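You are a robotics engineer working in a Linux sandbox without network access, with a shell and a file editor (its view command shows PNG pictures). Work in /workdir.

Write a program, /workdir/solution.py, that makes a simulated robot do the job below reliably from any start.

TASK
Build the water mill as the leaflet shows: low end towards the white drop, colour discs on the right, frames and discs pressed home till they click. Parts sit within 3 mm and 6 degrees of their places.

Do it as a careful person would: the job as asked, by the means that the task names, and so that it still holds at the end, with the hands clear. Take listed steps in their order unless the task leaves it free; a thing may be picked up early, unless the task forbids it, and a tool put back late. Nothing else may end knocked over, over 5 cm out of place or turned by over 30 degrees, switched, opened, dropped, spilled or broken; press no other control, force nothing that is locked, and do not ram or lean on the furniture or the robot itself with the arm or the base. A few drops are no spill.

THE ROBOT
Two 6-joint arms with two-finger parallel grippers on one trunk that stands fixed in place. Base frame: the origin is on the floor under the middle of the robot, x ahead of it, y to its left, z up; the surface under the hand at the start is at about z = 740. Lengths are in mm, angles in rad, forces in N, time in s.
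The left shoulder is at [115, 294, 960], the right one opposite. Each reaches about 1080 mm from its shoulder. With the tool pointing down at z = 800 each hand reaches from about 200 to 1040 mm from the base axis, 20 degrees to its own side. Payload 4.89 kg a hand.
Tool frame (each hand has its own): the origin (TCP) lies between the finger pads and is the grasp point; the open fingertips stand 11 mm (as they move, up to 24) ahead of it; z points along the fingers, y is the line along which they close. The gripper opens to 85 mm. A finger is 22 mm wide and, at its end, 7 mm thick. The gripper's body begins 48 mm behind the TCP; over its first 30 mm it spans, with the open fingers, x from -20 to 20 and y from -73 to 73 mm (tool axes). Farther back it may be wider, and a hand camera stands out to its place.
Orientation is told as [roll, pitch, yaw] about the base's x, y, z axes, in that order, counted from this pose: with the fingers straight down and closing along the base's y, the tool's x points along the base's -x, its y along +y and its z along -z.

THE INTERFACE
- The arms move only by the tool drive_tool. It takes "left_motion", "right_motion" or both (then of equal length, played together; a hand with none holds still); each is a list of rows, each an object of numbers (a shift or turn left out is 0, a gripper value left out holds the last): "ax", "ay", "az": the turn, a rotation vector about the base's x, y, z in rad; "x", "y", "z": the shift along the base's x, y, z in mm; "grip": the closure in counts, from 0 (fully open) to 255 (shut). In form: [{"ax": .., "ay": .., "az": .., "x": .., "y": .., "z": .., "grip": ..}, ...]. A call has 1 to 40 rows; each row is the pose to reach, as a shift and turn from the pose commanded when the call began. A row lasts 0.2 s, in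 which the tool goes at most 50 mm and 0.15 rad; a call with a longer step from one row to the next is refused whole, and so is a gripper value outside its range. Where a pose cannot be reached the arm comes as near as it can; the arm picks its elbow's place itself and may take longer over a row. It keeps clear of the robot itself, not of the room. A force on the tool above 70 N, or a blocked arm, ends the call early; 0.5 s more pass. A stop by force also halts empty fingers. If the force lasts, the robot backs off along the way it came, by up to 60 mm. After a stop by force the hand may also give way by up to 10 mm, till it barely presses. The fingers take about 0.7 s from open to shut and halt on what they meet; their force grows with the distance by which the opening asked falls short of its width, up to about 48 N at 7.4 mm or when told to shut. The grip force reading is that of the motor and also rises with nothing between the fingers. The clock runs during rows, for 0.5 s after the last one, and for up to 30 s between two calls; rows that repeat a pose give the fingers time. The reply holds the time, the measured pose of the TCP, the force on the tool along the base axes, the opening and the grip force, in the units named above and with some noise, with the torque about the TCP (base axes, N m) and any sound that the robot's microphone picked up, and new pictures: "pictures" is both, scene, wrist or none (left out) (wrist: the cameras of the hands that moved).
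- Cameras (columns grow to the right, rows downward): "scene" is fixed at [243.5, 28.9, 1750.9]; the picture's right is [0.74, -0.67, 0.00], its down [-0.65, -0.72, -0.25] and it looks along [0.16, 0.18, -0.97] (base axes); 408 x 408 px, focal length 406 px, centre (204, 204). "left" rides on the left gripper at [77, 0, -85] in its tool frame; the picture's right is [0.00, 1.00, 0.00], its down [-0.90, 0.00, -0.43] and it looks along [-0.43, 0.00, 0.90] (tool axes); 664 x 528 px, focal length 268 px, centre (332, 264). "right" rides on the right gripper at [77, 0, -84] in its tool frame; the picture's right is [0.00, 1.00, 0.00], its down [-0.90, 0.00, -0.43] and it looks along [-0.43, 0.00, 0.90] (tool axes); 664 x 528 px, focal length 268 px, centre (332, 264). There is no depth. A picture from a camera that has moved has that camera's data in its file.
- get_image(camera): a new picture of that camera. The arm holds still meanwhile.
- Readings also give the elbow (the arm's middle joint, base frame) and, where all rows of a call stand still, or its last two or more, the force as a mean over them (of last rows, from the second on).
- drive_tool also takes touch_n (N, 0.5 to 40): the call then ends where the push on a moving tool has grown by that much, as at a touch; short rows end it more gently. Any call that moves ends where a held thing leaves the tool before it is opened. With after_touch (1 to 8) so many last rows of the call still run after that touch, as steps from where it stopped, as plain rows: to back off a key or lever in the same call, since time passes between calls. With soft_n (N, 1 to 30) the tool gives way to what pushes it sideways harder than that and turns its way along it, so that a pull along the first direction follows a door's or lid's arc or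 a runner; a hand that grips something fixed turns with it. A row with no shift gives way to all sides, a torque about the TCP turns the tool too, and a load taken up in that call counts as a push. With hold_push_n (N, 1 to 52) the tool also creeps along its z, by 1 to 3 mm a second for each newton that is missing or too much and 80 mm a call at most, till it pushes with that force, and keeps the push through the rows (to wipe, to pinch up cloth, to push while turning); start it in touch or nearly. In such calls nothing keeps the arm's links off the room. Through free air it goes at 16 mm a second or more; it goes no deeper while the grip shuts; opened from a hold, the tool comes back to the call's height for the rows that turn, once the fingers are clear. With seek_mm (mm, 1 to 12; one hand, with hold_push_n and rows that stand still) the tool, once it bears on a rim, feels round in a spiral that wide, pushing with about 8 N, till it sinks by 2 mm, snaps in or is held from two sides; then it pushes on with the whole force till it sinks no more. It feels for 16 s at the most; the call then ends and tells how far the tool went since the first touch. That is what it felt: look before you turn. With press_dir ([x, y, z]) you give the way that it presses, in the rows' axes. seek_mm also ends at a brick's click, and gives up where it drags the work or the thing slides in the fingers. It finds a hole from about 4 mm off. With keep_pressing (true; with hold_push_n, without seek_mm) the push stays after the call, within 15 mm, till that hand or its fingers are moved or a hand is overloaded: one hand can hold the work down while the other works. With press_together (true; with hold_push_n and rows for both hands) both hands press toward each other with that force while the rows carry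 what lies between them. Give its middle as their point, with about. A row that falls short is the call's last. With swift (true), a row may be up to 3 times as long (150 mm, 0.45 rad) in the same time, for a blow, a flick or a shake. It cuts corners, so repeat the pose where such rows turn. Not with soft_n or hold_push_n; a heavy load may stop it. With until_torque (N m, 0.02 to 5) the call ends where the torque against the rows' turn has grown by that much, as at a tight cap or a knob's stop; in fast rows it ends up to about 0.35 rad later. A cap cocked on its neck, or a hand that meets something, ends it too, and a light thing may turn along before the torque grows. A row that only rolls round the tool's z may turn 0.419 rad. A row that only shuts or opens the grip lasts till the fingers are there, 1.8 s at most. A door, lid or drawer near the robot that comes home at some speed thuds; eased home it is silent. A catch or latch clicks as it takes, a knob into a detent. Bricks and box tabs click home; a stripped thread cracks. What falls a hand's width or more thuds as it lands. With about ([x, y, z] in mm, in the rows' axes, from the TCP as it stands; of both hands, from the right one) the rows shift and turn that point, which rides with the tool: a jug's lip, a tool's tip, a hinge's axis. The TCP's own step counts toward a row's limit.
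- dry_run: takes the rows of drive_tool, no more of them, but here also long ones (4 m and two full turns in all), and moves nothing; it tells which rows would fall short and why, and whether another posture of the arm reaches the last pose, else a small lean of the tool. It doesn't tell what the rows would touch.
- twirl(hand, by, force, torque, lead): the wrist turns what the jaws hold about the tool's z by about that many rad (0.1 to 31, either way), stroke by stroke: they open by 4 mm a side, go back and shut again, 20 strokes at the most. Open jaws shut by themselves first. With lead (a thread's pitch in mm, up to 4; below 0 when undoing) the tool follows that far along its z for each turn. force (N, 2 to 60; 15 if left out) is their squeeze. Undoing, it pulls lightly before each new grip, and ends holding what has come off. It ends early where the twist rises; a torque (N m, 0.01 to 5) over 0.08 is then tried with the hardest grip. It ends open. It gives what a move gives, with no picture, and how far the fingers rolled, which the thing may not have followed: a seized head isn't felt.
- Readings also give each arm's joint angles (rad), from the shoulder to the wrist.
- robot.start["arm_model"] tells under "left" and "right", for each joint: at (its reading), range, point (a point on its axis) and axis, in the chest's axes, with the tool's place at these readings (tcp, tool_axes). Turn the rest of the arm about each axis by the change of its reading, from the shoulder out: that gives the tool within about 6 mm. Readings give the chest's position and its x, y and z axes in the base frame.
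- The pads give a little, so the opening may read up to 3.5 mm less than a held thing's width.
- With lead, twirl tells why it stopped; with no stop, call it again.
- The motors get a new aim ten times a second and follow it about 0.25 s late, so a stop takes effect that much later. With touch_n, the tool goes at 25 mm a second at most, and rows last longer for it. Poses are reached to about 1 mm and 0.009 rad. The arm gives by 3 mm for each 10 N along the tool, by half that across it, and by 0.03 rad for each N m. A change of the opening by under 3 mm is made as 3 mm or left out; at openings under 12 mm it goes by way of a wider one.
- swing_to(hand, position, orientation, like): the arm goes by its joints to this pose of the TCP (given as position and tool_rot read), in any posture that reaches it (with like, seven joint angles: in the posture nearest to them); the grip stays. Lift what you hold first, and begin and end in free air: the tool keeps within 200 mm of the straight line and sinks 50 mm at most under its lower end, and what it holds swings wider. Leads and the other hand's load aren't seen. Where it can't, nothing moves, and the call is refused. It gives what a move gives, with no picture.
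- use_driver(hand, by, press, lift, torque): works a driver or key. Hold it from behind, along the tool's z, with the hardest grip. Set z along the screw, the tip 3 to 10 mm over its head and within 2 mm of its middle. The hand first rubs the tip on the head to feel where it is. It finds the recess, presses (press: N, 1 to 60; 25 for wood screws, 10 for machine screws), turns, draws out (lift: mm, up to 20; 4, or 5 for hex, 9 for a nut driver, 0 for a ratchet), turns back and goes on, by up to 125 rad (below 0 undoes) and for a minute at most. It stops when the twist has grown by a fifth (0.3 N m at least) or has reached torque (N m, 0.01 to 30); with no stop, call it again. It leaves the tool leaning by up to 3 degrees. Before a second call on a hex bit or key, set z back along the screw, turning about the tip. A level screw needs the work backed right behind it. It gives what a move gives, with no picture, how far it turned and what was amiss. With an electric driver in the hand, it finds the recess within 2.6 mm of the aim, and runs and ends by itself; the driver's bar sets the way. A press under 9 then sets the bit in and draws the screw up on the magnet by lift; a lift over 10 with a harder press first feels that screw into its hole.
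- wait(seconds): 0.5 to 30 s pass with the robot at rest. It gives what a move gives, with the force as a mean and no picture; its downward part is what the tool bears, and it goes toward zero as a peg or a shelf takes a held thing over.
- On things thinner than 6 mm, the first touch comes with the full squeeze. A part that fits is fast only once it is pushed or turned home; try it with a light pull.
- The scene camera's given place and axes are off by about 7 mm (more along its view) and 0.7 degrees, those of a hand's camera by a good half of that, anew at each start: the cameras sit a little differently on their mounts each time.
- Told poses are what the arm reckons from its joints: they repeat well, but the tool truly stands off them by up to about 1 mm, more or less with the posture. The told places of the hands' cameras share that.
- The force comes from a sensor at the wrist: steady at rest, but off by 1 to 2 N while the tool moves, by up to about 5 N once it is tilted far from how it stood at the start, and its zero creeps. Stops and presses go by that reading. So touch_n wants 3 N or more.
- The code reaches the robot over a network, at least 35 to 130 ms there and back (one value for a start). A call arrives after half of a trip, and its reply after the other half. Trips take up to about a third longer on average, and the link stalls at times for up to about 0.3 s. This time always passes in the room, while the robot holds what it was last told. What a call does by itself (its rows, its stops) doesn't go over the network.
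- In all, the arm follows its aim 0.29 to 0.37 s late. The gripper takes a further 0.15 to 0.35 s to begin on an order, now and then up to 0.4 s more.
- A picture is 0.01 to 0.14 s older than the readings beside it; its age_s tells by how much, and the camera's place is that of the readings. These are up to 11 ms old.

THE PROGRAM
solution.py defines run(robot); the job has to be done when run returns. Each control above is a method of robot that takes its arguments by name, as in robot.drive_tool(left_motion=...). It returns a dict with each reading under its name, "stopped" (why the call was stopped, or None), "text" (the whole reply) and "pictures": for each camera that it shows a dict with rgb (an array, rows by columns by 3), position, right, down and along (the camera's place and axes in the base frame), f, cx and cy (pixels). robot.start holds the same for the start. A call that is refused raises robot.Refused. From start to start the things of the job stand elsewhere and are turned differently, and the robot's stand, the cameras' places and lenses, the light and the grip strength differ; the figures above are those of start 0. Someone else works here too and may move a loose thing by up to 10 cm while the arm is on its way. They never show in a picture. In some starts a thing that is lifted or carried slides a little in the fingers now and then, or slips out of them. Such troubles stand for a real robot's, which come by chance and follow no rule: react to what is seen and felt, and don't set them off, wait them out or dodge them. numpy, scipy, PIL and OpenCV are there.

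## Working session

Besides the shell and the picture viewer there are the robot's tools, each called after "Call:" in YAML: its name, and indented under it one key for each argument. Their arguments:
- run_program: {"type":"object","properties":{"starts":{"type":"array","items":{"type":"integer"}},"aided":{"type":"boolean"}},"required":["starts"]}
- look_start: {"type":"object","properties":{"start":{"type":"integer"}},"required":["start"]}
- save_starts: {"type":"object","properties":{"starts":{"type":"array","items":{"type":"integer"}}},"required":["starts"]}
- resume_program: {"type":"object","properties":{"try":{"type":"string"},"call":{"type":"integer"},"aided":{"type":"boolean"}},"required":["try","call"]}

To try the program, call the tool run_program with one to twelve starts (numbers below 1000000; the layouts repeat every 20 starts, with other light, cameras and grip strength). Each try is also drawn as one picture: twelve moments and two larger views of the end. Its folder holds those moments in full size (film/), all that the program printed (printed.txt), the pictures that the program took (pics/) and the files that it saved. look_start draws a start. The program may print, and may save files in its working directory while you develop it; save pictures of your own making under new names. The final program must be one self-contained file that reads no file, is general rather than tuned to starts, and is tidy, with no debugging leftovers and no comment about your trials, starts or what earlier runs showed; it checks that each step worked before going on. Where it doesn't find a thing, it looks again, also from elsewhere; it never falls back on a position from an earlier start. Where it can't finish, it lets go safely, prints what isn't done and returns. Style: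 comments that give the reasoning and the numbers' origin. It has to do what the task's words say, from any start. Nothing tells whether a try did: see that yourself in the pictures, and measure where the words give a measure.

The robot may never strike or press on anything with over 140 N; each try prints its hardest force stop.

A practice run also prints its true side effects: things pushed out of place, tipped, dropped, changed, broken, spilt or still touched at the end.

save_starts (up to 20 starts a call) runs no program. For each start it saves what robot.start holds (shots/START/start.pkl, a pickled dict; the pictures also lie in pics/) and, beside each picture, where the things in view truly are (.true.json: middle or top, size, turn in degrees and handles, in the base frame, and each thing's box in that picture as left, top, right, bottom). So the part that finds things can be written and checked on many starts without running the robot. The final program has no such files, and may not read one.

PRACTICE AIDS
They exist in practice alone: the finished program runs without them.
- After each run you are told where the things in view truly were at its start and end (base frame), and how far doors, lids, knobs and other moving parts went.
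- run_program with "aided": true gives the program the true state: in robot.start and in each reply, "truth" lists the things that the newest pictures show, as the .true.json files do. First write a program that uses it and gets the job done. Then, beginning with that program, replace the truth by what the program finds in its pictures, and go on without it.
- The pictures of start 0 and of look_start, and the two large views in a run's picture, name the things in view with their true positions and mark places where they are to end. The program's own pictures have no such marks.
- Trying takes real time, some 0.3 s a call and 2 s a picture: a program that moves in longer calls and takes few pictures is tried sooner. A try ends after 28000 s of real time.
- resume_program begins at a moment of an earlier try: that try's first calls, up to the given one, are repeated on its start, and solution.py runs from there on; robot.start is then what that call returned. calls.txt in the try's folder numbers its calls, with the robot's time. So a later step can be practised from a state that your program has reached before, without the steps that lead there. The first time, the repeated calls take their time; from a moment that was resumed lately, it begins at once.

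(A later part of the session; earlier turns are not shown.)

```bash
cd /workdir && cat src/40_arms.py
```

```text
# ---------------------------------------------------------------------- arms

DOWN = pose(axes=np.diag([-1.0, 1.0, -1.0]))    # the tool at roll = pitch = yaw = 0
# The hand camera in the tool's axes, from the robot's description.
CAMERA = pose((77, 0, -85), np.array([[0, 1, 0], [-0.9018, 0, -0.4321], [-0.4321, 0, 0.9018]]).T)
FULL_OPENING = 85.0
ROLL_RANGE = 2.98       # of the last joint, which stops at 3.05


def tip_ahead(opening):
    """How far the fingertips stand ahead of the TCP: they swing on 55.5 mm links."""
    return -31 + np.sqrt(55.5 ** 2 - (opening / 2 - 6.5) ** 2)


def give(T, force):
    """How far beyond what it rests on the tool has to aim, to press with a force.

    The arm gives more along the tool than across it; the mm for each newton are
    measured ones, with the pads and the wrist's turn.
    """
    return 0.26 * force + 0.2 * (force @ T[:3, 2]) * T[:3, 2]


def leaning(lean, towards, spin=0.0):
    """A tool that points down, leaning by some degrees towards a heading.

    With no spin its camera is on the lower side and it closes level.
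    """
    return spun("z", towards) @ spun("y", -lean) @ spun("z", spin) @ DOWN


def posture(side, T):
    """Joint angles and balls (x, y, z, radius) of an arm for a tool pose, or None.

    The link lengths are those of robot.start["arm_model"]; the elbow is up.
    `side` is -1 for the left arm and 1 for the right.
    """
    base, z = np.array([60, -420 * side, 960.0]), T[:3, 2]
    wrist = T[:3, 3] - 241.8 * z
    x, y = (wrist - base)[:2]
    if np.hypot(x, y) < 200:
        return None
    yaw = np.arctan2(y, x) - side * np.arcsin(134 / np.hypot(x, y))
    ahead = np.array([np.cos(yaw), np.sin(yaw), 0])
    left = np.array([-ahead[1], ahead[0], 0])
    inward, link = side * left, unit(np.cross(z, left))
    bend = wrist - 100 * link
    forearm_end = bend - 127 * inward
    x, y = (forearm_end - base) @ ahead, forearm_end[2] - base[2]
    cosine = (x * x + y * y - 425 ** 2 - 392 ** 2) / (2 * 425 * 392)
    # Stay off the stretched and the folded elbow, and off the straight wrist.
    if not -0.86 < cosine < 0.93 or abs(z @ left) > 0.93:
        return None
    q3 = np.arccos(cosine)
    q2 = np.arctan2(x, y) - np.arctan2(392 * np.sin(q3), 425 + 392 * cosine)
    q4 = np.pi / 2 + q2 + q3 - np.arctan2(link @ ahead, link[2])
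    angles = np.array([side * yaw, q2, q3, (q4 + 1.3) % (2 * np.pi) - 1.3, np.arccos(z @ inward),
                       side * np.arctan2(link @ T[:3, 1], -link @ T[:3, 0])])
    elbow = base + 425 * (np.sin(q2) * ahead + np.cos(q2) * UP)
    links = [(base + 138 * inward, elbow + 138 * inward, 57, 7),
             (elbow + 27 * inward, elbow + 147 * inward, 60, 3),
             (elbow + 7 * inward, forearm_end, 43, 9),
             (forearm_end - 20 * inward, bend, 44, 4),
             (bend, wrist + 10 * link, 44, 3),
             (wrist - 20 * z, wrist + 150 * z, 42, 5)]
    balls = [np.insert(np.linspace(a, b, count), 3, radius, axis=1) for a, b, radius, count in links]
    return angles, np.vstack(balls)


def gripper_balls(T, opening):
    """Balls that cover the gripper and its camera."""
    half, tip = opening / 2, tip_ahead(opening)
    balls = [(0, 0, -70, 30), (77, 0, -85, 20), (50, 0, -100, 18)]
    for s in (-1, 1):
        balls += [(x, s * (half + 3.5), tip - back, 4) for x in (-7.5, 7.5) for back in (4, 14)]
        balls += [(x, s * (half + 7), tip - 27, 8) for x in (-5, 5)]
        balls += [(0, s * (half + 13), tip - 43, 15), (0, s * (half / 2 + 33), -42, 17),
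                  (0, s * (half / 6 + 47), -62, 20)]
    balls = np.array(balls)
    return np.c_[apply(T, balls[:, :3]), balls[:, 3]]


def skin_balls(shape, T):
    return np.insert(apply(T, shape.skin), 3, 1, axis=1)


class Hand:
    """What is known of one hand: measured pose T, commanded pose `aim`, its load."""

    def __init__(self, name, reply):
        self.name, self.side = name, -1 if name == "left" else 1
        self.cast, self.mount = colour_cast([reply["pictures"][name]]), np.eye(4)
        self.load, self.hold, self.width, self.parting = None, None, None, None
        self.read(reply)
        self.aim, self.samples = self.T, 1

    def read(self, reply):
        axes = Rotation.from_euler("xyz", reply[self.name + "_tool_rot"]).as_matrix()
        self.T = pose(reply[self.name + "_position"], axes) @ DOWN
        self.force = np.array(reply[self.name + "_ft_force"])
        self.opening = reply[self.name + "_opening"]

    def track(self, sent):
        """Keeps `aim` up to date; `sent` is None if the robot changed it by itself.

        Rows count from the commanded pose, which is not told. The measured pose
        scatters round it by up to 1 mm, so free readings are averaged in.
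        """
        if sent is None:
            self.aim, self.samples = self.T, 1
            return
        self.aim = sent
        distance, angle = gap(self.T, sent)
        if distance < 2 and angle < 0.015 and norm(self.force) < 6:
            self.samples = min(self.samples + 1, 8)
            self.aim = blend(sent, self.T, 1 / self.samples)

    def carry(self, thing):
        """Notes how a thing sits in the fingers; None when it has been let go."""
        self.load, self.hold = thing, thing and inv(self.T) @ thing.T

    def fingers(self):
        tip, half = tip_ahead(self.opening), self.opening / 2
        pads = [(box(-12, 12, s * (half - 1), s * (half + 12), tip - 60, tip + 1), "dark", None) for s in (-1, 1)]
        return Thing(Shape("fingers", pads), self.T)

    def pads(self):
        """The dark inner faces of the fingers; only their far and end edges show sharply."""
        tip, pieces = tip_ahead(self.opening), []
        outline = [(-11, tip - 32), (-11, tip - 2.5), (-8.5, tip), (8, tip), (8, tip - 32)]
        for side in (-1, 1):
            y = side * self.opening / 2
            pieces += [(prism(outline, 1, y, y + 0.1 * side), "dark", 0),
                       (box(7, 9, y - 0.5, y + 0.5, tip - 33, tip + 1), "dark", None),
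                       (box(-12, 9, y - 0.5, y + 0.5, tip - 33, tip - 31), "dark", None)]
        return Thing(Shape("pads", pieces, "dark", spacing=1.0), self.T)

    def can_follow(self, poses):
        """Whether no joint jumps along a path, as it would past the end of its range."""
        arms = [posture(self.side, T) for T in poses]
        return None not in arms and np.abs(np.diff([angles for angles, _ in arms], axis=0)).max() < 0.7

    def balls(self, T, opening=None, laden=True):
        """The balls of arm, gripper and load at a pose; None if it is out of reach."""
        arm = posture(self.side, T)
        if arm is None or abs(arm[0][5]) > ROLL_RANGE:
            return None
        balls = [arm[1], gripper_balls(T, self.opening if opening is None else opening)]
        if laden and self.load:
            balls.append(skin_balls(self.load.shape, T @ self.hold))
        return np.vstack(balls)


def blend(A, B, share):
    """The pose a share of the way from A to B."""
    axes = turn(share * turn_of(B[:3, :3] @ A[:3, :3].T)) @ A[:3, :3]
    return pose(A[:3, 3] + share * (B[:3, 3] - A[:3, 3]), axes)


def line(A, B, pace=40.0, swing=0.13):
    """Rows straight from A to B, of at most `pace` mm and `swing` rad each."""
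    distance, angle = gap(A, B)
    count = max(1, int(np.ceil(max(distance / pace, angle / swing))))
    return [blend(A, B, (k + 1) / count) for k in range(count)]


def sweep(A, B, extra_turns, pace):
    """Rows from A to B that tip the tool's z the short way and roll it either way."""
    across = np.cross(A[:3, 2], B[:3, 2])
    tilt = unit(across) * np.arctan2(norm(across), A[:3, 2] @ B[:3, 2])
    roll = turn_of((turn(tilt) @ A[:3, :3]).T @ B[:3, :3])[2]
    roll -= extra_turns * 2 * np.pi * np.sign(roll)
    count = max(1, int(np.ceil(max(gap(A, B)[0] / pace, np.hypot(norm(tilt), roll) / 0.14))))
    return [pose(A[:3, 3] + t * (B[:3, 3] - A[:3, 3]), turn(t * tilt) @ A[:3, :3] @ turn([0, 0, t * roll]))
            for t in np.arange(1, count + 1) / count]


def room_between(a, b):
    """The least distance between two sets of balls."""
    return (norm(a[:, None, :3] - b[:, :3], axis=2) - a[:, 3:] - b[:, 3]).min()


class Obstacles:
    """Convex blocks and balls, to measure an arm's distance from."""

    def __init__(self, blocks, balls=None):
        self.blocks, self.planes, self.balls = blocks, np.vstack(blocks), balls
        self.starts = np.cumsum([0] + [len(block) for block in blocks[:-1]])

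    def distance(self, balls):
        """The least distance of some balls; -inf for None, a pose out of reach."""
        if balls is None:
            return -np.inf
        heights = balls[:, :3] @ self.planes[:, :3].T + self.planes[:, 3]
        least = (np.maximum.reduceat(heights, self.starts, axis=1) - balls[:, 3:]).min()
        return least if self.balls is None else min(least, room_between(balls, self.balls))

    def let_pass(self, stations, margin, ends=(np.inf, np.inf)):
        """Whether balls that move through some stations keep a margin all the way.

        At the two ends they need only keep `ends`, and a quarter more for each mm
        further on. No step is so long that they could jump a thin wall.
        """
        if any(balls is None for balls in stations):
            return False
        lengths = [norm(b - a, axis=1).max() + 1e-3 for a, b in zip(stations, stations[1:])]
        marks, gone = np.r_[0, np.cumsum(lengths)], 0.0
        while gone < marks[-1]:
            k = np.searchsorted(marks, gone, side="right") - 1
            balls = stations[k] + (gone - marks[k]) / lengths[k] * (stations[k + 1] - stations[k])
            needed = min(margin, ends[0] + gone / 4, ends[1] + (marks[-1] - gone) / 4)
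            spare = self.distance(balls) - needed
            if spare < -1:
                return False
            gone += max(spare, 4.0)
        return True


class Rig:
    """Moves the hands, keeping them clear of the room, the things and each other."""

    MARGIN = 12.0   # kept free on the way; the arms cut corners by a few mm

    def __init__(self, robot):
        self.robot = robot
        self.left, self.right = Hand("left", robot.start), Hand("right", robot.start)
        self.things, self.room, self.clicks = [], [], 0

    def other(self, hand):
        return self.right if hand is self.left else self.left

    def obstacles(self, hand, ignore=()):
        blocks = list(self.room)
        for thing in self.things:
            if thing is not hand.load and thing not in ignore:
                blocks += thing.blocks()
        other = self.other(hand)
        balls = other.balls(other.T, laden=False)
        return Obstacles(blocks, np.array([[*other.T[:3, 3], 250.0]]) if balls is None else balls)

    def rows(self, hand, poses, grip=None):
        rows, turned = [], np.zeros(3)
        for T in poses:
            # Past half a turn, the rotation vector has to go on growing rather than flip.
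            short = turn_of(T[:3, :3] @ hand.aim[:3, :3].T)
            turned = min(short, short - 2 * np.pi * unit(short), key=lambda v: norm(v - turned))
            values = np.r_[T[:3, 3] - hand.aim[:3, 3], turned]
            rows.append(dict(zip(("x", "y", "z", "ax", "ay", "az"), map(float, values))))
            if grip is not None:
                rows[-1]["grip"] = int(round(255 * (1 - np.clip(grip / FULL_OPENING, 0, 1))))
        return rows

    def drive(self, paths, grip=None, **options):
        """Plays poses for one or both hands ({hand: poses}); `grip` is an opening."""
        motions = {hand.name + "_motion": self.rows(hand, poses, grip) for hand, poses in paths.items()}
        try:
            reply = self.robot.drive_tool(**motions, **options)
        except self.robot.Refused as refusal:
            raise Trouble(f"a move was refused: {refusal}")
        for hand in (self.left, self.right):
            hand.read(reply)
        self.clicks += any(sound in str(reply.get("heard")) for sound in ("snap", "click"))
        for hand, poses in paths.items():
            own = reply["stopped"] or gap(hand.T, poses[-1])[0] > 20
            hand.track(None if own else poses[-1])
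        for hand in (hand for hand in paths if hand.load):
            load = hand.load
            load.T = hand.T @ hand.hold
            if "left the tool" in str(reply["stopped"]) or hand.opening < hand.width - 5:
                self.things.remove(load)
                hand.carry(None)
                raise Trouble(f"the {load.shape.name} has left the fingers")
        return reply

    def follow(self, hand, poses, grip=None):
        """Plays a path through free air, and makes sure that the hand arrived."""
        for first in range(0, len(poses), 20):
            part = poses[first:first + 20]
            reply = self.drive({hand: part}, grip)
            if reply["stopped"] or gap(hand.T, part[-1])[0] > 6:
                hand.track(None)
                raise Trouble(f"the {hand.name} hand fell short: {reply['stopped'] or 'out of reach'}")

    def slide(self, hand, goal, pace=20.0):
        """Goes straight to a pose close by, on a way that the caller knows to be free."""
        self.follow(hand, line(hand.aim, goal, pace) + [goal])

    def feel(self, hand, goal, force, pace=5.0):
        """Goes straight towards a pose until it touches with a force; tells if it did."""
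        poses = line(hand.aim, goal, max(pace, gap(hand.aim, goal)[0] / 38))
        return bool(self.drive({hand: poses}, touch_n=force)["stopped"])

    def grip(self, hand, opening):
        self.drive({hand: [hand.aim] * 2}, opening)

    def reachable(self, hand, poses):
        """Asks the robot, which also knows where it would meet itself."""
        some = poses[::-1][::len(poses) // 30 + 1][::-1]
        try:
            text = self.robot.dry_run(**{hand.name + "_motion": self.rows(hand, some)})["text"]
        except self.robot.Refused:
            return False
        return "short" not in text

    def routes(self, hand, goal, opening=None):
        """Clear paths to a pose that go up, across and down; the lower and straighter ones first."""
        start, obstacles = hand.aim, self.obstacles(hand)
        opening, pace = max(hand.opening, opening or 0), 35.0 if hand.load else 48.0

        def room(T):
            return obstacles.distance(hand.balls(T, opening))

        def passes(poses, *limits):
            return obstacles.let_pass([hand.balls(T, opening) for T in poses], *limits)

        if room(goal) < 0:
            return
        # Straight up and down, the hand may stay as close to things as it is at the ends.
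        close = min(room(start), 3), min(room(goal), 3)
        levels = [(start, goal)]
        for rise in (0, 15, 30, 45, 60, 80, 100, 125, 150, 180, 230):
            top = max(start[2, 3], goal[2, 3]) + rise
            A, B = (shift(z=top - T[2, 3]) @ T for T in (start, goal))
            if passes([start] + line(start, A), close[0]) and passes([B] + line(B, goal), close[1]):
                levels.append((A, B))
        # Without a straight way, go by a place nearer to the robot.
        middle = (start[:2, 3] + goal[:2, 3]) / 2
        for via, (A, B), extra_turns in itertools.product(
                (None, middle - [90, 0], (480, -120 * hand.side), (380, -250 * hand.side)), levels, (0, 1)):
            across = sweep(A, B, extra_turns, pace)
            if via is not None:
                across = detour(A, across, np.r_[via, max(A[2, 3], B[2, 3])], pace)
            # The arm lags by a row or two, so it waits at the corners.
            up = line(start, A, pace) + [A, A] if A[2, 3] > start[2, 3] + 1 else []
            down = [B, B] + line(B, goal, pace) if B[2, 3] > goal[2, 3] + 1 else []
            path = up + across + down + [goal]
            if passes([A] + across, self.MARGIN, (room(A), room(B))) and hand.can_follow([start] + path):
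                yield path

    def travel(self, hand, goal, opening=None):
        """Goes to a pose by a clear path; tells whether there was one."""
        for path in itertools.islice(self.routes(hand, goal, opening), 4):
            if self.reachable(hand, path):
                self.follow(hand, path, opening)
                return True
        return False

    def look(self, hand):
        picture = self.robot.get_image(camera=hand.name)["pictures"][hand.name]
        view = View(picture, hand.cast, hand.mount)
        view.hiders, view.pads = [self.left.fingers(), self.right.fingers()], hand.pads()
        return view

    def look_at(self, hand, point, sights):
        """A view of a point from the first sight (heading, elevation, distance) in reach."""
        obstacles = self.obstacles(hand)
        for (towards, elevation, distance), roll in itertools.product(sights, (0, 35, -35)):
            # The point goes 12 degrees off the picture's middle, away from the fingers.
            sight = spun("z", towards) @ spun("y", 90 + elevation) @ spun("z", roll + 90)
            camera = shift(*point) @ sight @ shift(z=-distance) @ spun("x", -12)
            T = camera @ inv(CAMERA)
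            if obstacles.distance(hand.balls(T, FULL_OPENING)) > self.MARGIN and self.travel(hand, T):
                if hand.opening < FULL_OPENING - 5:     # open fingers hide least
                    self.grip(hand, FULL_OPENING)
                return self.look(hand)
        return None


def detour(start, poses, via, pace):
    """The turns of a path, played along two straight legs through a place."""
    corners = np.array([start[:3, 3], via, poses[-1][:3, 3]])
    lengths = np.r_[0, np.cumsum(norm(np.diff(corners, axis=0), axis=1))]
    poses, count = [start] + poses, max(len(poses), int(np.ceil(lengths[-1] / pace)))
    path = []
    for t in np.arange(1, count + 1) / count:
        k = min(int(t * (len(poses) - 1)), len(poses) - 2)
        axes = blend(poses[k], poses[k + 1], t * (len(poses) - 1) - k)[:3, :3]
        path.append(pose([np.interp(t * lengths[-1], lengths, c) for c in corners.T], axes))
    return path
```

```bash
cd /workdir && cat src/50_bench.py src/55_grips.py
```

```text
# ----------------------------------------------------------------- the bench

# The height of each part's origin where it is laid out (in the rack, on the
# chocks, in the socket or on the tray), and the headings that look different.
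LAID_OUT = {FRAME: (TABLE + 9, range(0, 360, 6)), FRAME_PAIR: (TABLE + 9, range(0, 360, 6)),
            WHEEL: (TABLE + 47, range(0, 360, 12)), DISC: (TRAY_FLOOR, [0]),
            BRIDGE: (TRAY_FLOOR, range(0, 360, 12)), HOPPER: (TABLE + 8, range(0, 180, 12)),
            STRAINER: (TRAY_FLOOR, range(0, 180, 12))}
STANDS = {FRAME_PAIR: RACK, WHEEL: CHOCKS, HOPPER: SOCKET}
PARTS = (FRAME, FRAME, WHEEL, WHEEL, BRIDGE, HOPPER, DISC, DISC, STRAINER)
# Sights of (heading, elevation, distance) at the table to the left (1) and right (-1) of the basin.
SIGHTS = {-1: [(-35, 60, 430), (-15, 55, 430), (0, 50, 430), (-35, 60, 500)],
          1: [(90, 55, 420), (75, 55, 420), (60, 55, 420), (75, 55, 500)]}


def block(x0=-3000, x1=3000, y0=-3000, y1=3000, z0=0, z1=3000):
    return faces(box(x0, x1, y0, y1, z0, z1))


def righted(shape, T):
    """The same pose; for a round part, the one of its like poses whose z (a disc's x) is highest."""
    if shape.axis is None:
        return T
    return max((T @ spun("xyz"[shape.axis], angle) for angle in range(360)),
               key=lambda T: T[2, 0 if shape is DISC else 2])


class Bench(Rig):
    """Finds the things on the table and keeps track of them."""

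    def __init__(self, robot):
        super().__init__(robot)
        self.basin, self.mill, self.trays, self.walls = None, [], {}, []
        # The left wall is not nearer than the arm reaches out at the start.
        balls = self.left.balls(self.left.T)
        self.wall = (balls[:, 1] + balls[:, 3]).max() if balls is not None else 0.0

    def loose(self, *shapes):
        return [t for t in self.things if t.shape in shapes and t not in (*self.mill, self.left.load)]

    def missing(self):
        """The shapes of the parts whose places are not known."""
        shapes = list(PARTS)
        for thing in self.things:
            if thing.shape in shapes:
                shapes.remove(thing.shape)
        return shapes

    def furnish(self):
        """Sets the room's blocks from the places of the basin and the trays.

        The table stands along a wall on the left, with a kitchen counter and
        its oven on the right and the leaflet leaning on the wall behind. Each
        block is drawn at the nearest that these come to the trays. Until a tray
        is found, a high block covers where it and its parts may be.
        """
        x, y = self.basin.place[:2]
        self.room = [block(z1=TABLE)]
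        if 1 in self.trays:
            left = self.trays[1].place
        else:
            left = (x - 60, y + 250)
            self.room.append(block(x0=x - 230, y0=y + 150, z1=TABLE + 190))
        if -1 in self.trays:
            right = self.trays[-1].place
        else:
            right = (x - 75, y - 250)
            self.room.append(block(x0=x - 230, y1=y - 120, z1=TABLE + 90))
        self.walls = [block(y0=max(self.wall + 5, left[1] + 145)), block(x0=x + 370),
                      block(x0=right[0] - 200, y1=right[1] - 160, z1=912),
                      block(x0=right[0] - 50, y1=right[1] - 245, z1=1200)]
        for foot, y0, y1 in ((x + 145, -140, 140), (left[0] + 180, 140, 320), (right[0] + 180, -330, -140)):
            slope = [(foot, TABLE), (foot + 190, 1005), (foot + 190, 3000), (3000, 3000), (3000, TABLE)]
            self.walls.append(faces(prism(slope, 1, y + y0, y + y1)))
        self.room += self.walls

    def on_table(self, points, beyond=0.0):
        """Which points are at most some way inside the walls, the counter and the leaflet."""
        return np.all([(points @ planes[:, :3].T + planes[:, 3]).max(-1) > -beyond for planes in self.walls], axis=0)

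    def park(self, hand):
        """Takes a hand out of the other's way, to beside the trunk."""
        for x, y, z in ((290, 380, 1120), (330, 300, 1150), (350, 220, 1200), (400, 150, 1250)):
            T = shift(x, -y * hand.side, z) @ DOWN
            if gap(hand.T, T)[0] < 10 or self.travel(hand, T):
                return
        raise Trouble(f"the {hand.name} hand has no way back")

    # ---- the first look round

    def spot_basin(self):
        """Roughly where the basin is: the largest patch of its blue on the table."""
        poses = poses_around(shift(600, 200, TABLE), 420, range(0, 180, 15), 20)
        pictures = self.robot.start["pictures"]
        self.room = [block(z1=TABLE), block(x0=250, z1=TABLE + 190), block(y0=self.wall + 5)]
        for hand in (None, self.right, self.left):
            if hand:    # it may have hidden the basin
                self.park(hand)
                pictures = {name: self.robot.get_image(camera=name)["pictures"][name] for name in pictures}
            for name in ("scene", "right", "left"):
                view = View(pictures[name], colour_cast([pictures[name]]))
                for T in best_poses(view, BASIN, poses, 1, 30, least=0.35):
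                    return Thing(BASIN, T)
        raise Trouble("the basin is not to be seen")

    def find_mill(self, view):
        """Seeks the basin far round its last place, its -x end at the white drop; tells if it is found."""
        poses = poses_around(levelled(self.basin.T), 150, range(0, 180, 5), 10)
        hiders = [t for t in (self.left.load,) if t]
        found = search(view, BASIN, poses, hiders, count=5, apart=20, sigma=(15, 15, 5, 0.01, 0.01, 0.2))
        if not found or found[0][0] < (0.5 if len(self.mill) == 1 else 0.3):
            return False
        ways = [levelled(found[0][1].T) @ spun("z", half_turn) for half_turn in (0, 180)]
        if self.trays:      # it is only pushed about, not turned round
            T = min(ways, key=lambda T: gap(T, self.basin.T)[1])
        else:
            drop = np.insert(circle(4, 8, (DROP_X, 0)), 2, BASIN_FLOOR, axis=1)
            white = [view.share("white", apply(T, drop)) for T in ways]
            if max(white) < min(white) + 0.4:
                return False
            T = ways[int(np.argmax(white))]
        T[2, 3] = TABLE
        change = T @ inv(self.basin.T)
        for thing in self.mill:
            thing.T = change @ thing.T
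        return True

    def survey(self):
        """Finds the basin, the trays and the parts, and the left camera's true mount."""
        self.basin, self.trays = self.basin or self.spot_basin(), {}
        self.things, self.mill = [self.basin], [self.basin]
        self.furnish()
        self.park(self.right)
        hand = self.left
        for towards in (0, 45, 90):
            view = self.look_at(hand, self.basin.place, [(towards, 68, 340), (towards, 55, 340)])
            if view and self.find_mill(view):
                break
        else:
            raise Trouble("the basin's white drop is not to be seen")
        self.furnish()
        # The trays flank the basin. Seen from four sides, it also shows how the camera sits.
        over_wheels = self.look_aside(-1)
        close = self.look_at(hand, self.basin.middle, [(45, 50, 250), (30, 55, 270), (60, 60, 270)])
        over_frames = self.look_aside(1)
        views = [v for v in (view, over_wheels, close, over_frames) if v]
        body = Body([self.basin], self.basin.T, (15, 15, 0.4, 0.002, 0.002, 0.1))
        mount = fit(views, [body], reaches=(14, 10, 8, 6, 6, 4, 3, 2, 2), calibrate=True)
        if body.support < 0.7 or not (over_wheels and over_frames):
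            raise Trouble("the basin does not show clearly")
        hand.mount = mount
        for view in views:
            view.mount, view.T = mount, view.told @ mount
        self.take_stock(over_frames, 1, (FRAME_PAIR, BRIDGE, DISC, DISC))
        self.take_stock(over_wheels, -1, (HOPPER, WHEEL, WHEEL, STRAINER))

    def look_aside(self, side):
        return self.look_at(self.left, self.basin.place + [0, 170 * side, 20], SIGHTS[side])

    def take_stock(self, view, side, shapes):
        """Finds the left (1) or right (-1) tray and the parts laid out on it."""
        guess = shift(*self.basin.place[:2], TABLE) @ shift(y=265 * side)
        found = search(view, TRAY, poses_around(guess, 120, range(-12, 13, 3), 8), self.things, count=3)
        if not found:
            raise Trouble("a tray is not to be seen")
        tray = self.trays[side] = found[0][1]
        self.things.append(tray)
        self.furnish()
        parts = []
        for shape in shapes:
            thing = self.find(view, shape, tray.place, 280)
            if thing:
                new = [Thing(FRAME, thing.T @ shift(y=y)) for y in RACK_Y] if shape is FRAME_PAIR else [thing]
                parts += new
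                self.things += new + ([Thing(STANDS[shape], thing.T)] if shape in STANDS else [])
        if parts:   # now that it is known what hides what, all fit better
            fit([view], [resting([t], LAID_OUT[t.shape][0]) for t in parts], self.things, (6, 4, 3, 2))

    def find(self, view, shape, near, radius, instead_of=None, to_beat=0.0):
        """A thing of a shape, standing as it was laid out, that is not yet known."""
        height, headings = LAID_OUT[shape]
        known = [t for t in self.things if t is not instead_of]
        poses = poses_around(shift(near[0], near[1], height), radius, headings, 8 if radius > 60 else 5)
        free = self.on_table(poses[:, :3, 3], 20)
        for twin in (t for t in known if t.shape is shape):
            free &= norm(poses[:, :3, 3] - twin.place, axis=1) > 35
        found = search(view, shape, poses[free], known, count=5) if free.any() else []
        if found and shape is WHEEL:    # only the white axle tells its two ends apart
            ways = np.array([found[0][1].T @ spun("z", half_turn) for half_turn in (0, 180)])
            found = search(view, shape, ways, known, count=2)
        return found[0][1] if found and found[0][0] > max(0.55, to_beat) else None

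    # ---- looking again

    def confirm(self, views, thing):
        """Fits a loose thing where it was last seen, and gives its support; 1 if it is hidden."""
        before = thing.T
        if thing.level:
            body = resting([thing], LAID_OUT[thing.shape][0])
        else:   # its turn, and its distance from a single camera, are better known from several close views
            slack = (3, 3, 3 if len(views) > 1 else 0.05, 0.003, 0.003, 0.003)
            body = Body([thing], pose(thing.middle, views[0].T[:3, :3]), slack)
        fit(views, [body], self.things, (8, 6, 4, 3, 2, 2))
        if body.count <= 30 or body.support < 0.5:
            thing.T = before
        return body.support if body.count > 30 else 1.0

    def refind(self, view, thing):
        """Makes sure of a loose thing's pose just before it is grasped."""
        support = self.confirm([view], thing)
        # A fair fit may still be a wrong one, as when it is off by one row of the strainer's holes.
        found = thing.level and support < 0.85 and self.find(view, thing.shape, thing.place, 30, thing, support)
        if found:
            thing.T = found.T
        elif support < 0.5:
            self.forget(thing)
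            raise Trouble(f"the {thing.shape.name} is not where it was")

    def fit_mill(self, views, bodies=()):
        """Fits the mill, along with some bodies; tells whether it is still about where it was."""
        parts = [t for t in self.mill if all(t not in body.things for body in bodies)]
        before, mill = [t.T for t in parts], resting(parts, TABLE)
        fit(views, [*bodies, mill], self.things, (8, 6, 4, 3, 2, 2))
        # Where little of it shows, the two edges of its rim can be mixed up, which makes 2.5 mm.
        if mill.count < 150 or mill.support < 0.4:
            for thing, T in zip(parts, before):
                thing.T = T
        return mill.count < 50 or mill.support > 0.3

    def measure(self, hand, with_mill=True):
        """Fits the held part and the mill in one picture; either may have been shifted."""
        view, load = self.look(hand), hand.load
        others = [t for t in self.things if t is not load]
        for second_try in (False, True):
            before, held, moved = load.T, Body([load], hand.T, IN_HAND), False
            if with_mill:
                moved = not self.fit_mill([view], [held])
            else:
                fit([view], [held], others, (8, 6, 4, 3, 2, 2))
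            slid = held.count > 30 and held.support < (0.4 if second_try else 0.6)
            if slid or held.count <= 30:
                load.T = before
            if not (slid or moved) or second_try:
                break
            if slid:
                slides = itertools.product(range(-21, 22, 3), range(-21, 22, 3), np.radians(range(-45, 46, 5)))
                poses = np.array([hand.T @ step(np.array([x, 0, z, 0, a, 0])) @ hand.hold for x, z, a in slides])
                for support, found in search(view, load.shape, poses, others, 6, 6, IN_HAND, hand.T)[:1]:
                    load.T = found.T if support > held.support else load.T
            if moved:
                self.find_mill(view)
        hand.carry(load)
        if slid or moved:
            raise Trouble(f"the {load.shape.name if slid else 'mill'} is not where it was")

    def misplaced(self, views, thing, slack):
        """Whether the views show a part of the mill more than `slack` mm or 5 degrees off its place."""
        goal = inv(self.basin.T) @ thing.T
        part = floating(thing, (4, 4, 4, 0.04, 0.04, 0.04))
        there = self.fit_mill(views, [part])
        seen, thing.T = Thing(thing.shape, thing.T), self.basin.T @ goal
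        if not there:
            raise Trouble("the mill is not where it was")
        off = norm(seen.middle - thing.middle) > slack or gap(seen.T, thing.T)[1] > np.radians(5)
        return part.count > 30 and (off or part.support < 0.35)

    def look_round(self, point, distance, count=3):
        """Views of a point from several sides, as far apart as the arm can get."""
        views, headings = [], []
        for towards in (10, 90, -60, 130, 50, -25, 170, -100):
            if len(views) < count and all(abs(towards - other) > 30 for other in headings):
                sights = [(towards, elevation, distance + more) for more in (0, 70) for elevation in (55, 68, 42)]
                view = self.look_at(self.left, point, sights)
                if view:
                    views.append(view)
                    headings.append(towards)
        return views

    def review(self):
        """Looks over the whole table, and hunts for each part that is not where it was."""
        ahead = self.look_at(self.left, self.basin.middle, [(0, 65, 470), (20, 55, 470), (45, 55, 470)])
        views = [view for view in (ahead, self.look_aside(-1), self.look_aside(1)) if view]
        if not views:
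            raise Trouble("the hand finds no way to look from")
        if not self.fit_mill(views) and not any(self.find_mill(view) and self.fit_mill(views) for view in views):
            raise Trouble("the mill is not to be seen")
        self.furnish()
        # The frames go first, since a fallen one may cover other parts.
        for shape in dict.fromkeys(PARTS):
            doubted = [t for t in self.mill if t.shape is shape and not t.fast and self.misplaced(views, t, 5)]
            doubted += [t for t in self.loose(shape) if self.confirm(views, t) < 0.6]
            for thing in doubted:
                self.forget(thing)
            while shape in self.missing() and self.hunt(views, shape, doubted):
                pass

    def forget(self, thing):
        self.things, self.mill = ([t for t in known if t is not thing] for known in (self.things, self.mill))

    def hunt(self, views, shape, former):
        """Takes a close look at the largest stray patches of a part's colour; tells if one is the part."""
        spots = []
        for view in views:
            for area, middle, _ in itertools.islice(blobs(view.stray(shape, self.things, self.basin.place)), 20):
                eye, ray = view.T[:3, 3], view.rays(middle)
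                point = eye + ray * (TABLE + shape.radius / 2 - eye[2]) / min(ray[2], -0.1)
                size = area / (view.scale_at(point) * shape.radius) ** 2
                if 0.1 < size < 6 and norm(point - self.basin.place) < 520 and self.on_table(point, 40):
                    spots.append((min(size, 1.0), point))
        # A patch counts the more, the more views agree on it.
        spots.sort(key=lambda spot: -sum(size for size, point in spots if norm(point - spot[1]) < 50))
        tried = []
        for _, point in spots:
            if len(tried) < 3 and all(norm(point - other) > 70 for other in tried):
                tried.append(point)
                if self.examine(shape, point, former):
                    return True
        return False

    def examine(self, shape, point, former):
        """Looks from close by for parts of a shape near a point; tells if it found one.

        `former` are such parts at their last known poses.
        """
        # However the part lies there, it is within this block.
        (x, y, z), r = point, shape.radius
        self.room.append(block(x - r, x + r, y - r, y + r, z1=z + r + 10))
        try:
            views = self.look_round(point, 210 + r)
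        finally:
            self.room.pop()
        found = []
        while shape in self.missing() and (thing := self.recognise(views, shape, point, former)):
            self.things.append(thing)
            found.append(thing)
        if len(found) > 1:      # one may lean on the other
            fit(views, [floating(thing, LYING) for thing in found], self.things)
        return bool(found)

    def recognise(self, views, shape, near, former):
        """A part that some close views show near a point, in whatever pose; or None."""
        patches = [patch for view in views for patch in [Patch(view, shape, self.things, near)] if patch.own.any()]
        if len(patches) < 2:
            return None
        guesses = tumble(patches, shape, near)
        if shape.axis is not None:  # its patch is the same with the ends swapped
            middle = shift(*shape.patch_points.mean(0) * np.eye(3)[shape.axis])
            guesses += [T @ middle @ spun("x", 180) @ inv(middle) for T in guesses[:3]]
        guesses += [thing.T for thing in (self.find(patches[0].view, shape, near, 60), *former) if thing]
        twins, rated = [t for t in self.things if t.shape is shape], []
        for T in guesses:
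            thing = Thing(shape, T, level=False)
            body = floating(thing, LYING)
            fit(views, [body], self.things, (14, 10, 8, 6, 6, 4, 3, 2, 2))
            for view in views:
                view.T = view.told @ view.mount
            likeness = np.mean([patch.likeness(thing) for patch in patches])
            if body.support > 0.45 and likeness > 0.35 and apply(thing.T, shape.skin)[:, 2].min() > TABLE - 4 \
                    and all(norm(thing.middle - twin.middle) > 11 for twin in twins):
                rated.append((body.support + likeness, thing))
        if not rated:
            return None
        thing = max(rated, key=lambda pair: pair[0])[1]
        thing.T = righted(shape, thing.T)
        return thing


# --------------------------------------------------------- grips and places

class Grip:
    """The tool's pose T in a part's axes, the width held, and the openings to come and go with."""

    def __init__(self, tip, axes, width, opening, parting):
        self.T = shift(*tip) @ axes @ shift(z=-tip_ahead(width))
        self.width, self.opening, self.parting = width, opening, parting

    def balls(self):
        return gripper_balls(self.T, self.opening)


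HORNS = ((-1.7, FRAME_TOP, 26.4), (50.2, FRAME_TOP, 51.3), (-67.2, NOTCHES[0][2], 17.3))   # x, top, width


def frame_grips(leans=(55, 50, 45, 40, 35, 30, 25, 62, 70, 80, 90, 12, 0), horns=HORNS[:2]):
    """By a horn beside the upper notch, one finger in the notch.

    The wall behind the rack leaves the wrist no room for a grip by the faces. The
    front horn is above the frame's centre of mass. Only a finger's last 10 mm are
    thin enough for the notch, and only close to the horn, so the hand is set
    0.85 mm off the horn's middle, 8 mm beyond its top corner. The more the tool
    leans, the further the pads reach down the horn: 12 mm at 55 degrees, the most
    at which it still passes over the other frame. The rest are for fallen frames.
    """
    grips = []
    for (x, top, width), lean, side in itertools.product(horns, leans, (1, -1)):
        axes = leaning(lean, 90 * side)
        # The pads stay off the notch's floor and short of the far face, the holders off the near one.
        lower = np.interp(lean, (55, 66, 105, 135), (3, 6, 6.9, 2.1))
        depth = np.interp(lean, (90, 135), (7.8, -1.2))
        tip = apply(shift(x, -6 * side, top - 2) @ axes, (lower, 0, depth))
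        # Between 25 and 45 degrees, a camera on top would see the frame edge on.
        for spin in (180, 0) if lean > 45 else (0, 180):
            grips.append(Grip(tip, axes @ spun("z", spin), width, width + 3.1, width + 3.1))
    return grips


def wheel_grips():
    """By the side plates, the fingertips 4 mm short of the hub."""
    return [Grip(apply(axes, (0, 0, -12)), axes, 2 * WHEEL_HALF, 62, 54)
            for spin in (0, 180) for lean in (0, 15, -15, 30, -30, 42, -42)
            for axes in [leaning(lean, 0, spin)]]


def disc_grips(leans=(55, 61, 49), side=np.eye(4)):
    """By the rim, the fingers' lowest corners 1 mm above the tray.

    The more the tool leans here, the more upright it is once the disc is turned
    on edge. The camera is on the upper side, where it looks at the face.
    """
    grips = []
    for lean, towards in itertools.product(leans, sorted(range(-90, 270, 15), key=lambda a: abs(a - 90))):
        axes = side @ spun("z", towards) @ shift(2, 0, 1) @ leaning(lean, 0, 180)
        grips.append(Grip(apply(axes, (11, 0, 0)), pose(axes=axes[:3, :3]), 2 * DISC_RADIUS, 64, 60))
    return grips


def block_grips(x, y, floor, towards, width, spare=16):
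    """Across an upright block or wall, the fingers' lowest corners just above `floor`."""
    return [Grip((x, y, floor + 11 * abs(np.sin(np.radians(lean)))), leaning(lean, towards, spin),
                 width, width + spare, width + 12)
            for lean in (0, 12, -12, 24, -24, 36, -36, 48, -48, 60, -60) for spin in (0, 180)]


def pinches(point, closing, width):
    """From all round a closing direction (a turn of y), the fingertips 6 mm beyond a point."""
    return [Grip(apply(shift(*point) @ axes, (0, 0, 6)), axes, width, width + 16, width + 14)
            for angle in range(0, 360, 15) for spin in (0, 180)
            for axes in [closing @ spun("y", angle) @ spun("z", spin)]]


@functools.cache
def spare_grips(shape):
    """Grips that cannot put a part into the mill, but can lift it or hold it for the other hand."""
    x, y, z, both = spun("z", 90), np.eye(4), spun("x", 90), (1, -1)
    spots = {FRAME: [((a, 0, b), y, 12) for a, b in ((57, 70), (0, 18), (57, 18), (-57, 18), (57, 120))],
             WHEEL: [((0, -62, 0), x, 10)] + [((0, s * 35, 0), x, 16) for s in both],       # axle, hubs
             DISC: [(apply(T, (16, 0, 8)), T @ z, DISC_THICK) for a in range(0, 360, 45) for T in [spun("z", a)]],
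             BRIDGE: [((a, s * SLOT_Y, 9), y, 20) for s in both for a in (-25, 35)]         # rails
             + [((-20, s * b, 38.5), x, 54) for s in both for b in (0, 50)]                 # deck
             + [((-15, s * 54, 20.75), z, 41.5) for s in both],                             # sides
             HOPPER: [((0, 0, 8), x, 20), ((0, 0, 8), y, 20)] + [((0, s * 38, 62), x, 56) for s in both],
             STRAINER: [((0, 0, 27), y, 14), ((0, 0, 27), x, 26)] + [((0, b, 2), x, 49) for b in (-36, 0, 36)]}
    grips = [grip for spot in spots[shape] for grip in pinches(*spot)]
    if shape is FRAME:
        grips += frame_grips((105, 120, 135)) + frame_grips((90, 70, 105, 120, 135), HORNS[2:])
        # Last of all by the pin, which the fingers can get at from all round.
        grips += [Grip(apply(shift(PIN_X, 0, FRAME_TOP + 12.5) @ axes, (0, 0, 6)), axes, 7.6, 22, 20)
                  for lean in (90, 70) for towards in range(0, 360, 15) for spin in (0, 180)
                  for axes in [leaning(lean, towards, spin)]]
    elif shape is DISC:
        grips += disc_grips((0, 30)) + disc_grips((45, 55, 30, 0), shift(z=DISC_THICK) @ spun("x", 180))
    itself = Obstacles(shape.blocks)
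    return [grip for grip in grips if itself.distance(grip.balls) > -2.5]


def rests(shape):
    """The ways in which a part may be set down on a flat place, the upright one first."""
    if shape is DISC:
        return [np.eye(4)] + [spun("x", 90) @ spun("z", angle) for angle in range(0, 360, 15)]
    if shape is HOPPER:     # it lies on a face of its funnel
        return [spun("x", 53.5), spun("x", -53.5), spun("y", 71.6), spun("y", -71.6)]
    if shape in (BRIDGE, STRAINER):
        return [np.eye(4)] + [spun(axis, angle) for axis in "xy" for angle in (90, -90)]
    return [np.eye(4)]


class Place:
    """Where a part goes in the mill's axes, and how.

    `goals` are the poses that are all the same to the mill. The part comes from
    the direction `way` and may first meet the mill `entry` mm before its goal.
    """

    def __init__(self, name, shape, grips, goals, entry, way=UP):
        self.name, self.shape, self.grips = name, shape, grips
        self.goals, self.entry, self.way = goals, entry, np.array(way, float)
        self.exit = UP * 45 if self.way @ UP else self.way * 25 + UP * 15     # for the open hand
        self.clicks = shape in (FRAME, DISC)
        self.thing, self.presses = None, 0


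def leaflet():
    """The places of the parts, in the leaflet's order."""
    def turns(T, axis, degrees):
        return [T @ spun(axis, angle) for angle in range(0, 360, degrees)]

    slots = [shift(SLOT_X, y, SLOT_FLOOR) for y in (SLOT_Y, -SLOT_Y)]
    axles = [shift(SLOT_X + x, 0, SLOT_FLOOR + floor + AXLE_RADIUS) for x, floor, _ in NOTCHES]
    bridge = shift(SLOT_X + PIN_X - HOLE_X, 0, SLOT_FLOOR + FRAME_TOP)
    hopper = bridge @ shift(COLLAR_X, 0, COLLAR_TOP - HOPPER_NECK)
    places = [Place(f"{which} frame", FRAME, frame_grips(), slots, SLOT_TOP - SLOT_FLOOR)
              for which in ("first", "second")]
    places += [Place(f"{which} wheel", WHEEL, wheel_grips(), turns(axle, "y", 15), top - floor + 3)
               for which, axle, (_, floor, top) in zip(("lower", "upper"), axles, NOTCHES)]
    places += [Place(f"{which} disc", DISC, disc_grips(),
                     turns(axle @ shift(y=LONG_END + DISC_BORE) @ spun("x", 90), "z", 15), DISC_BORE, (0, -1, 0))
               for which, axle in zip(("lower", "upper"), axles)]
    by_collar = block_grips(COLLAR_X, 0, 43, 0, 34) + block_grips(COLLAR_X, 0, 43, 90, 34)
    by_rim = block_grips(0, 0, HOPPER_TOP - 16, 90, 56)
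    for x, y, towards in ((0, 49, 0), (0, -49, 0), (27, 0, 90), (-27, 0, 90)):
        by_rim += block_grips(x, y, HOPPER_TOP - 15, towards, 2)
    by_tab = block_grips(0, 0, TAB_TOP - 22, 0, 14, 20) + block_grips(0, 0, TAB_TOP - 18, 90, 26)
    return places + [
        Place("bridge", BRIDGE, by_collar, [bridge], PIN_TOP - FRAME_TOP),
        Place("hopper", HOPPER, by_rim, turns(hopper, "z", 180), HOPPER_NECK),
        Place("strainer", STRAINER, by_tab, turns(hopper @ shift(z=STRAINER_SEAT), "z", 180),
              HOPPER_TOP - STRAINER_SEAT)]
```

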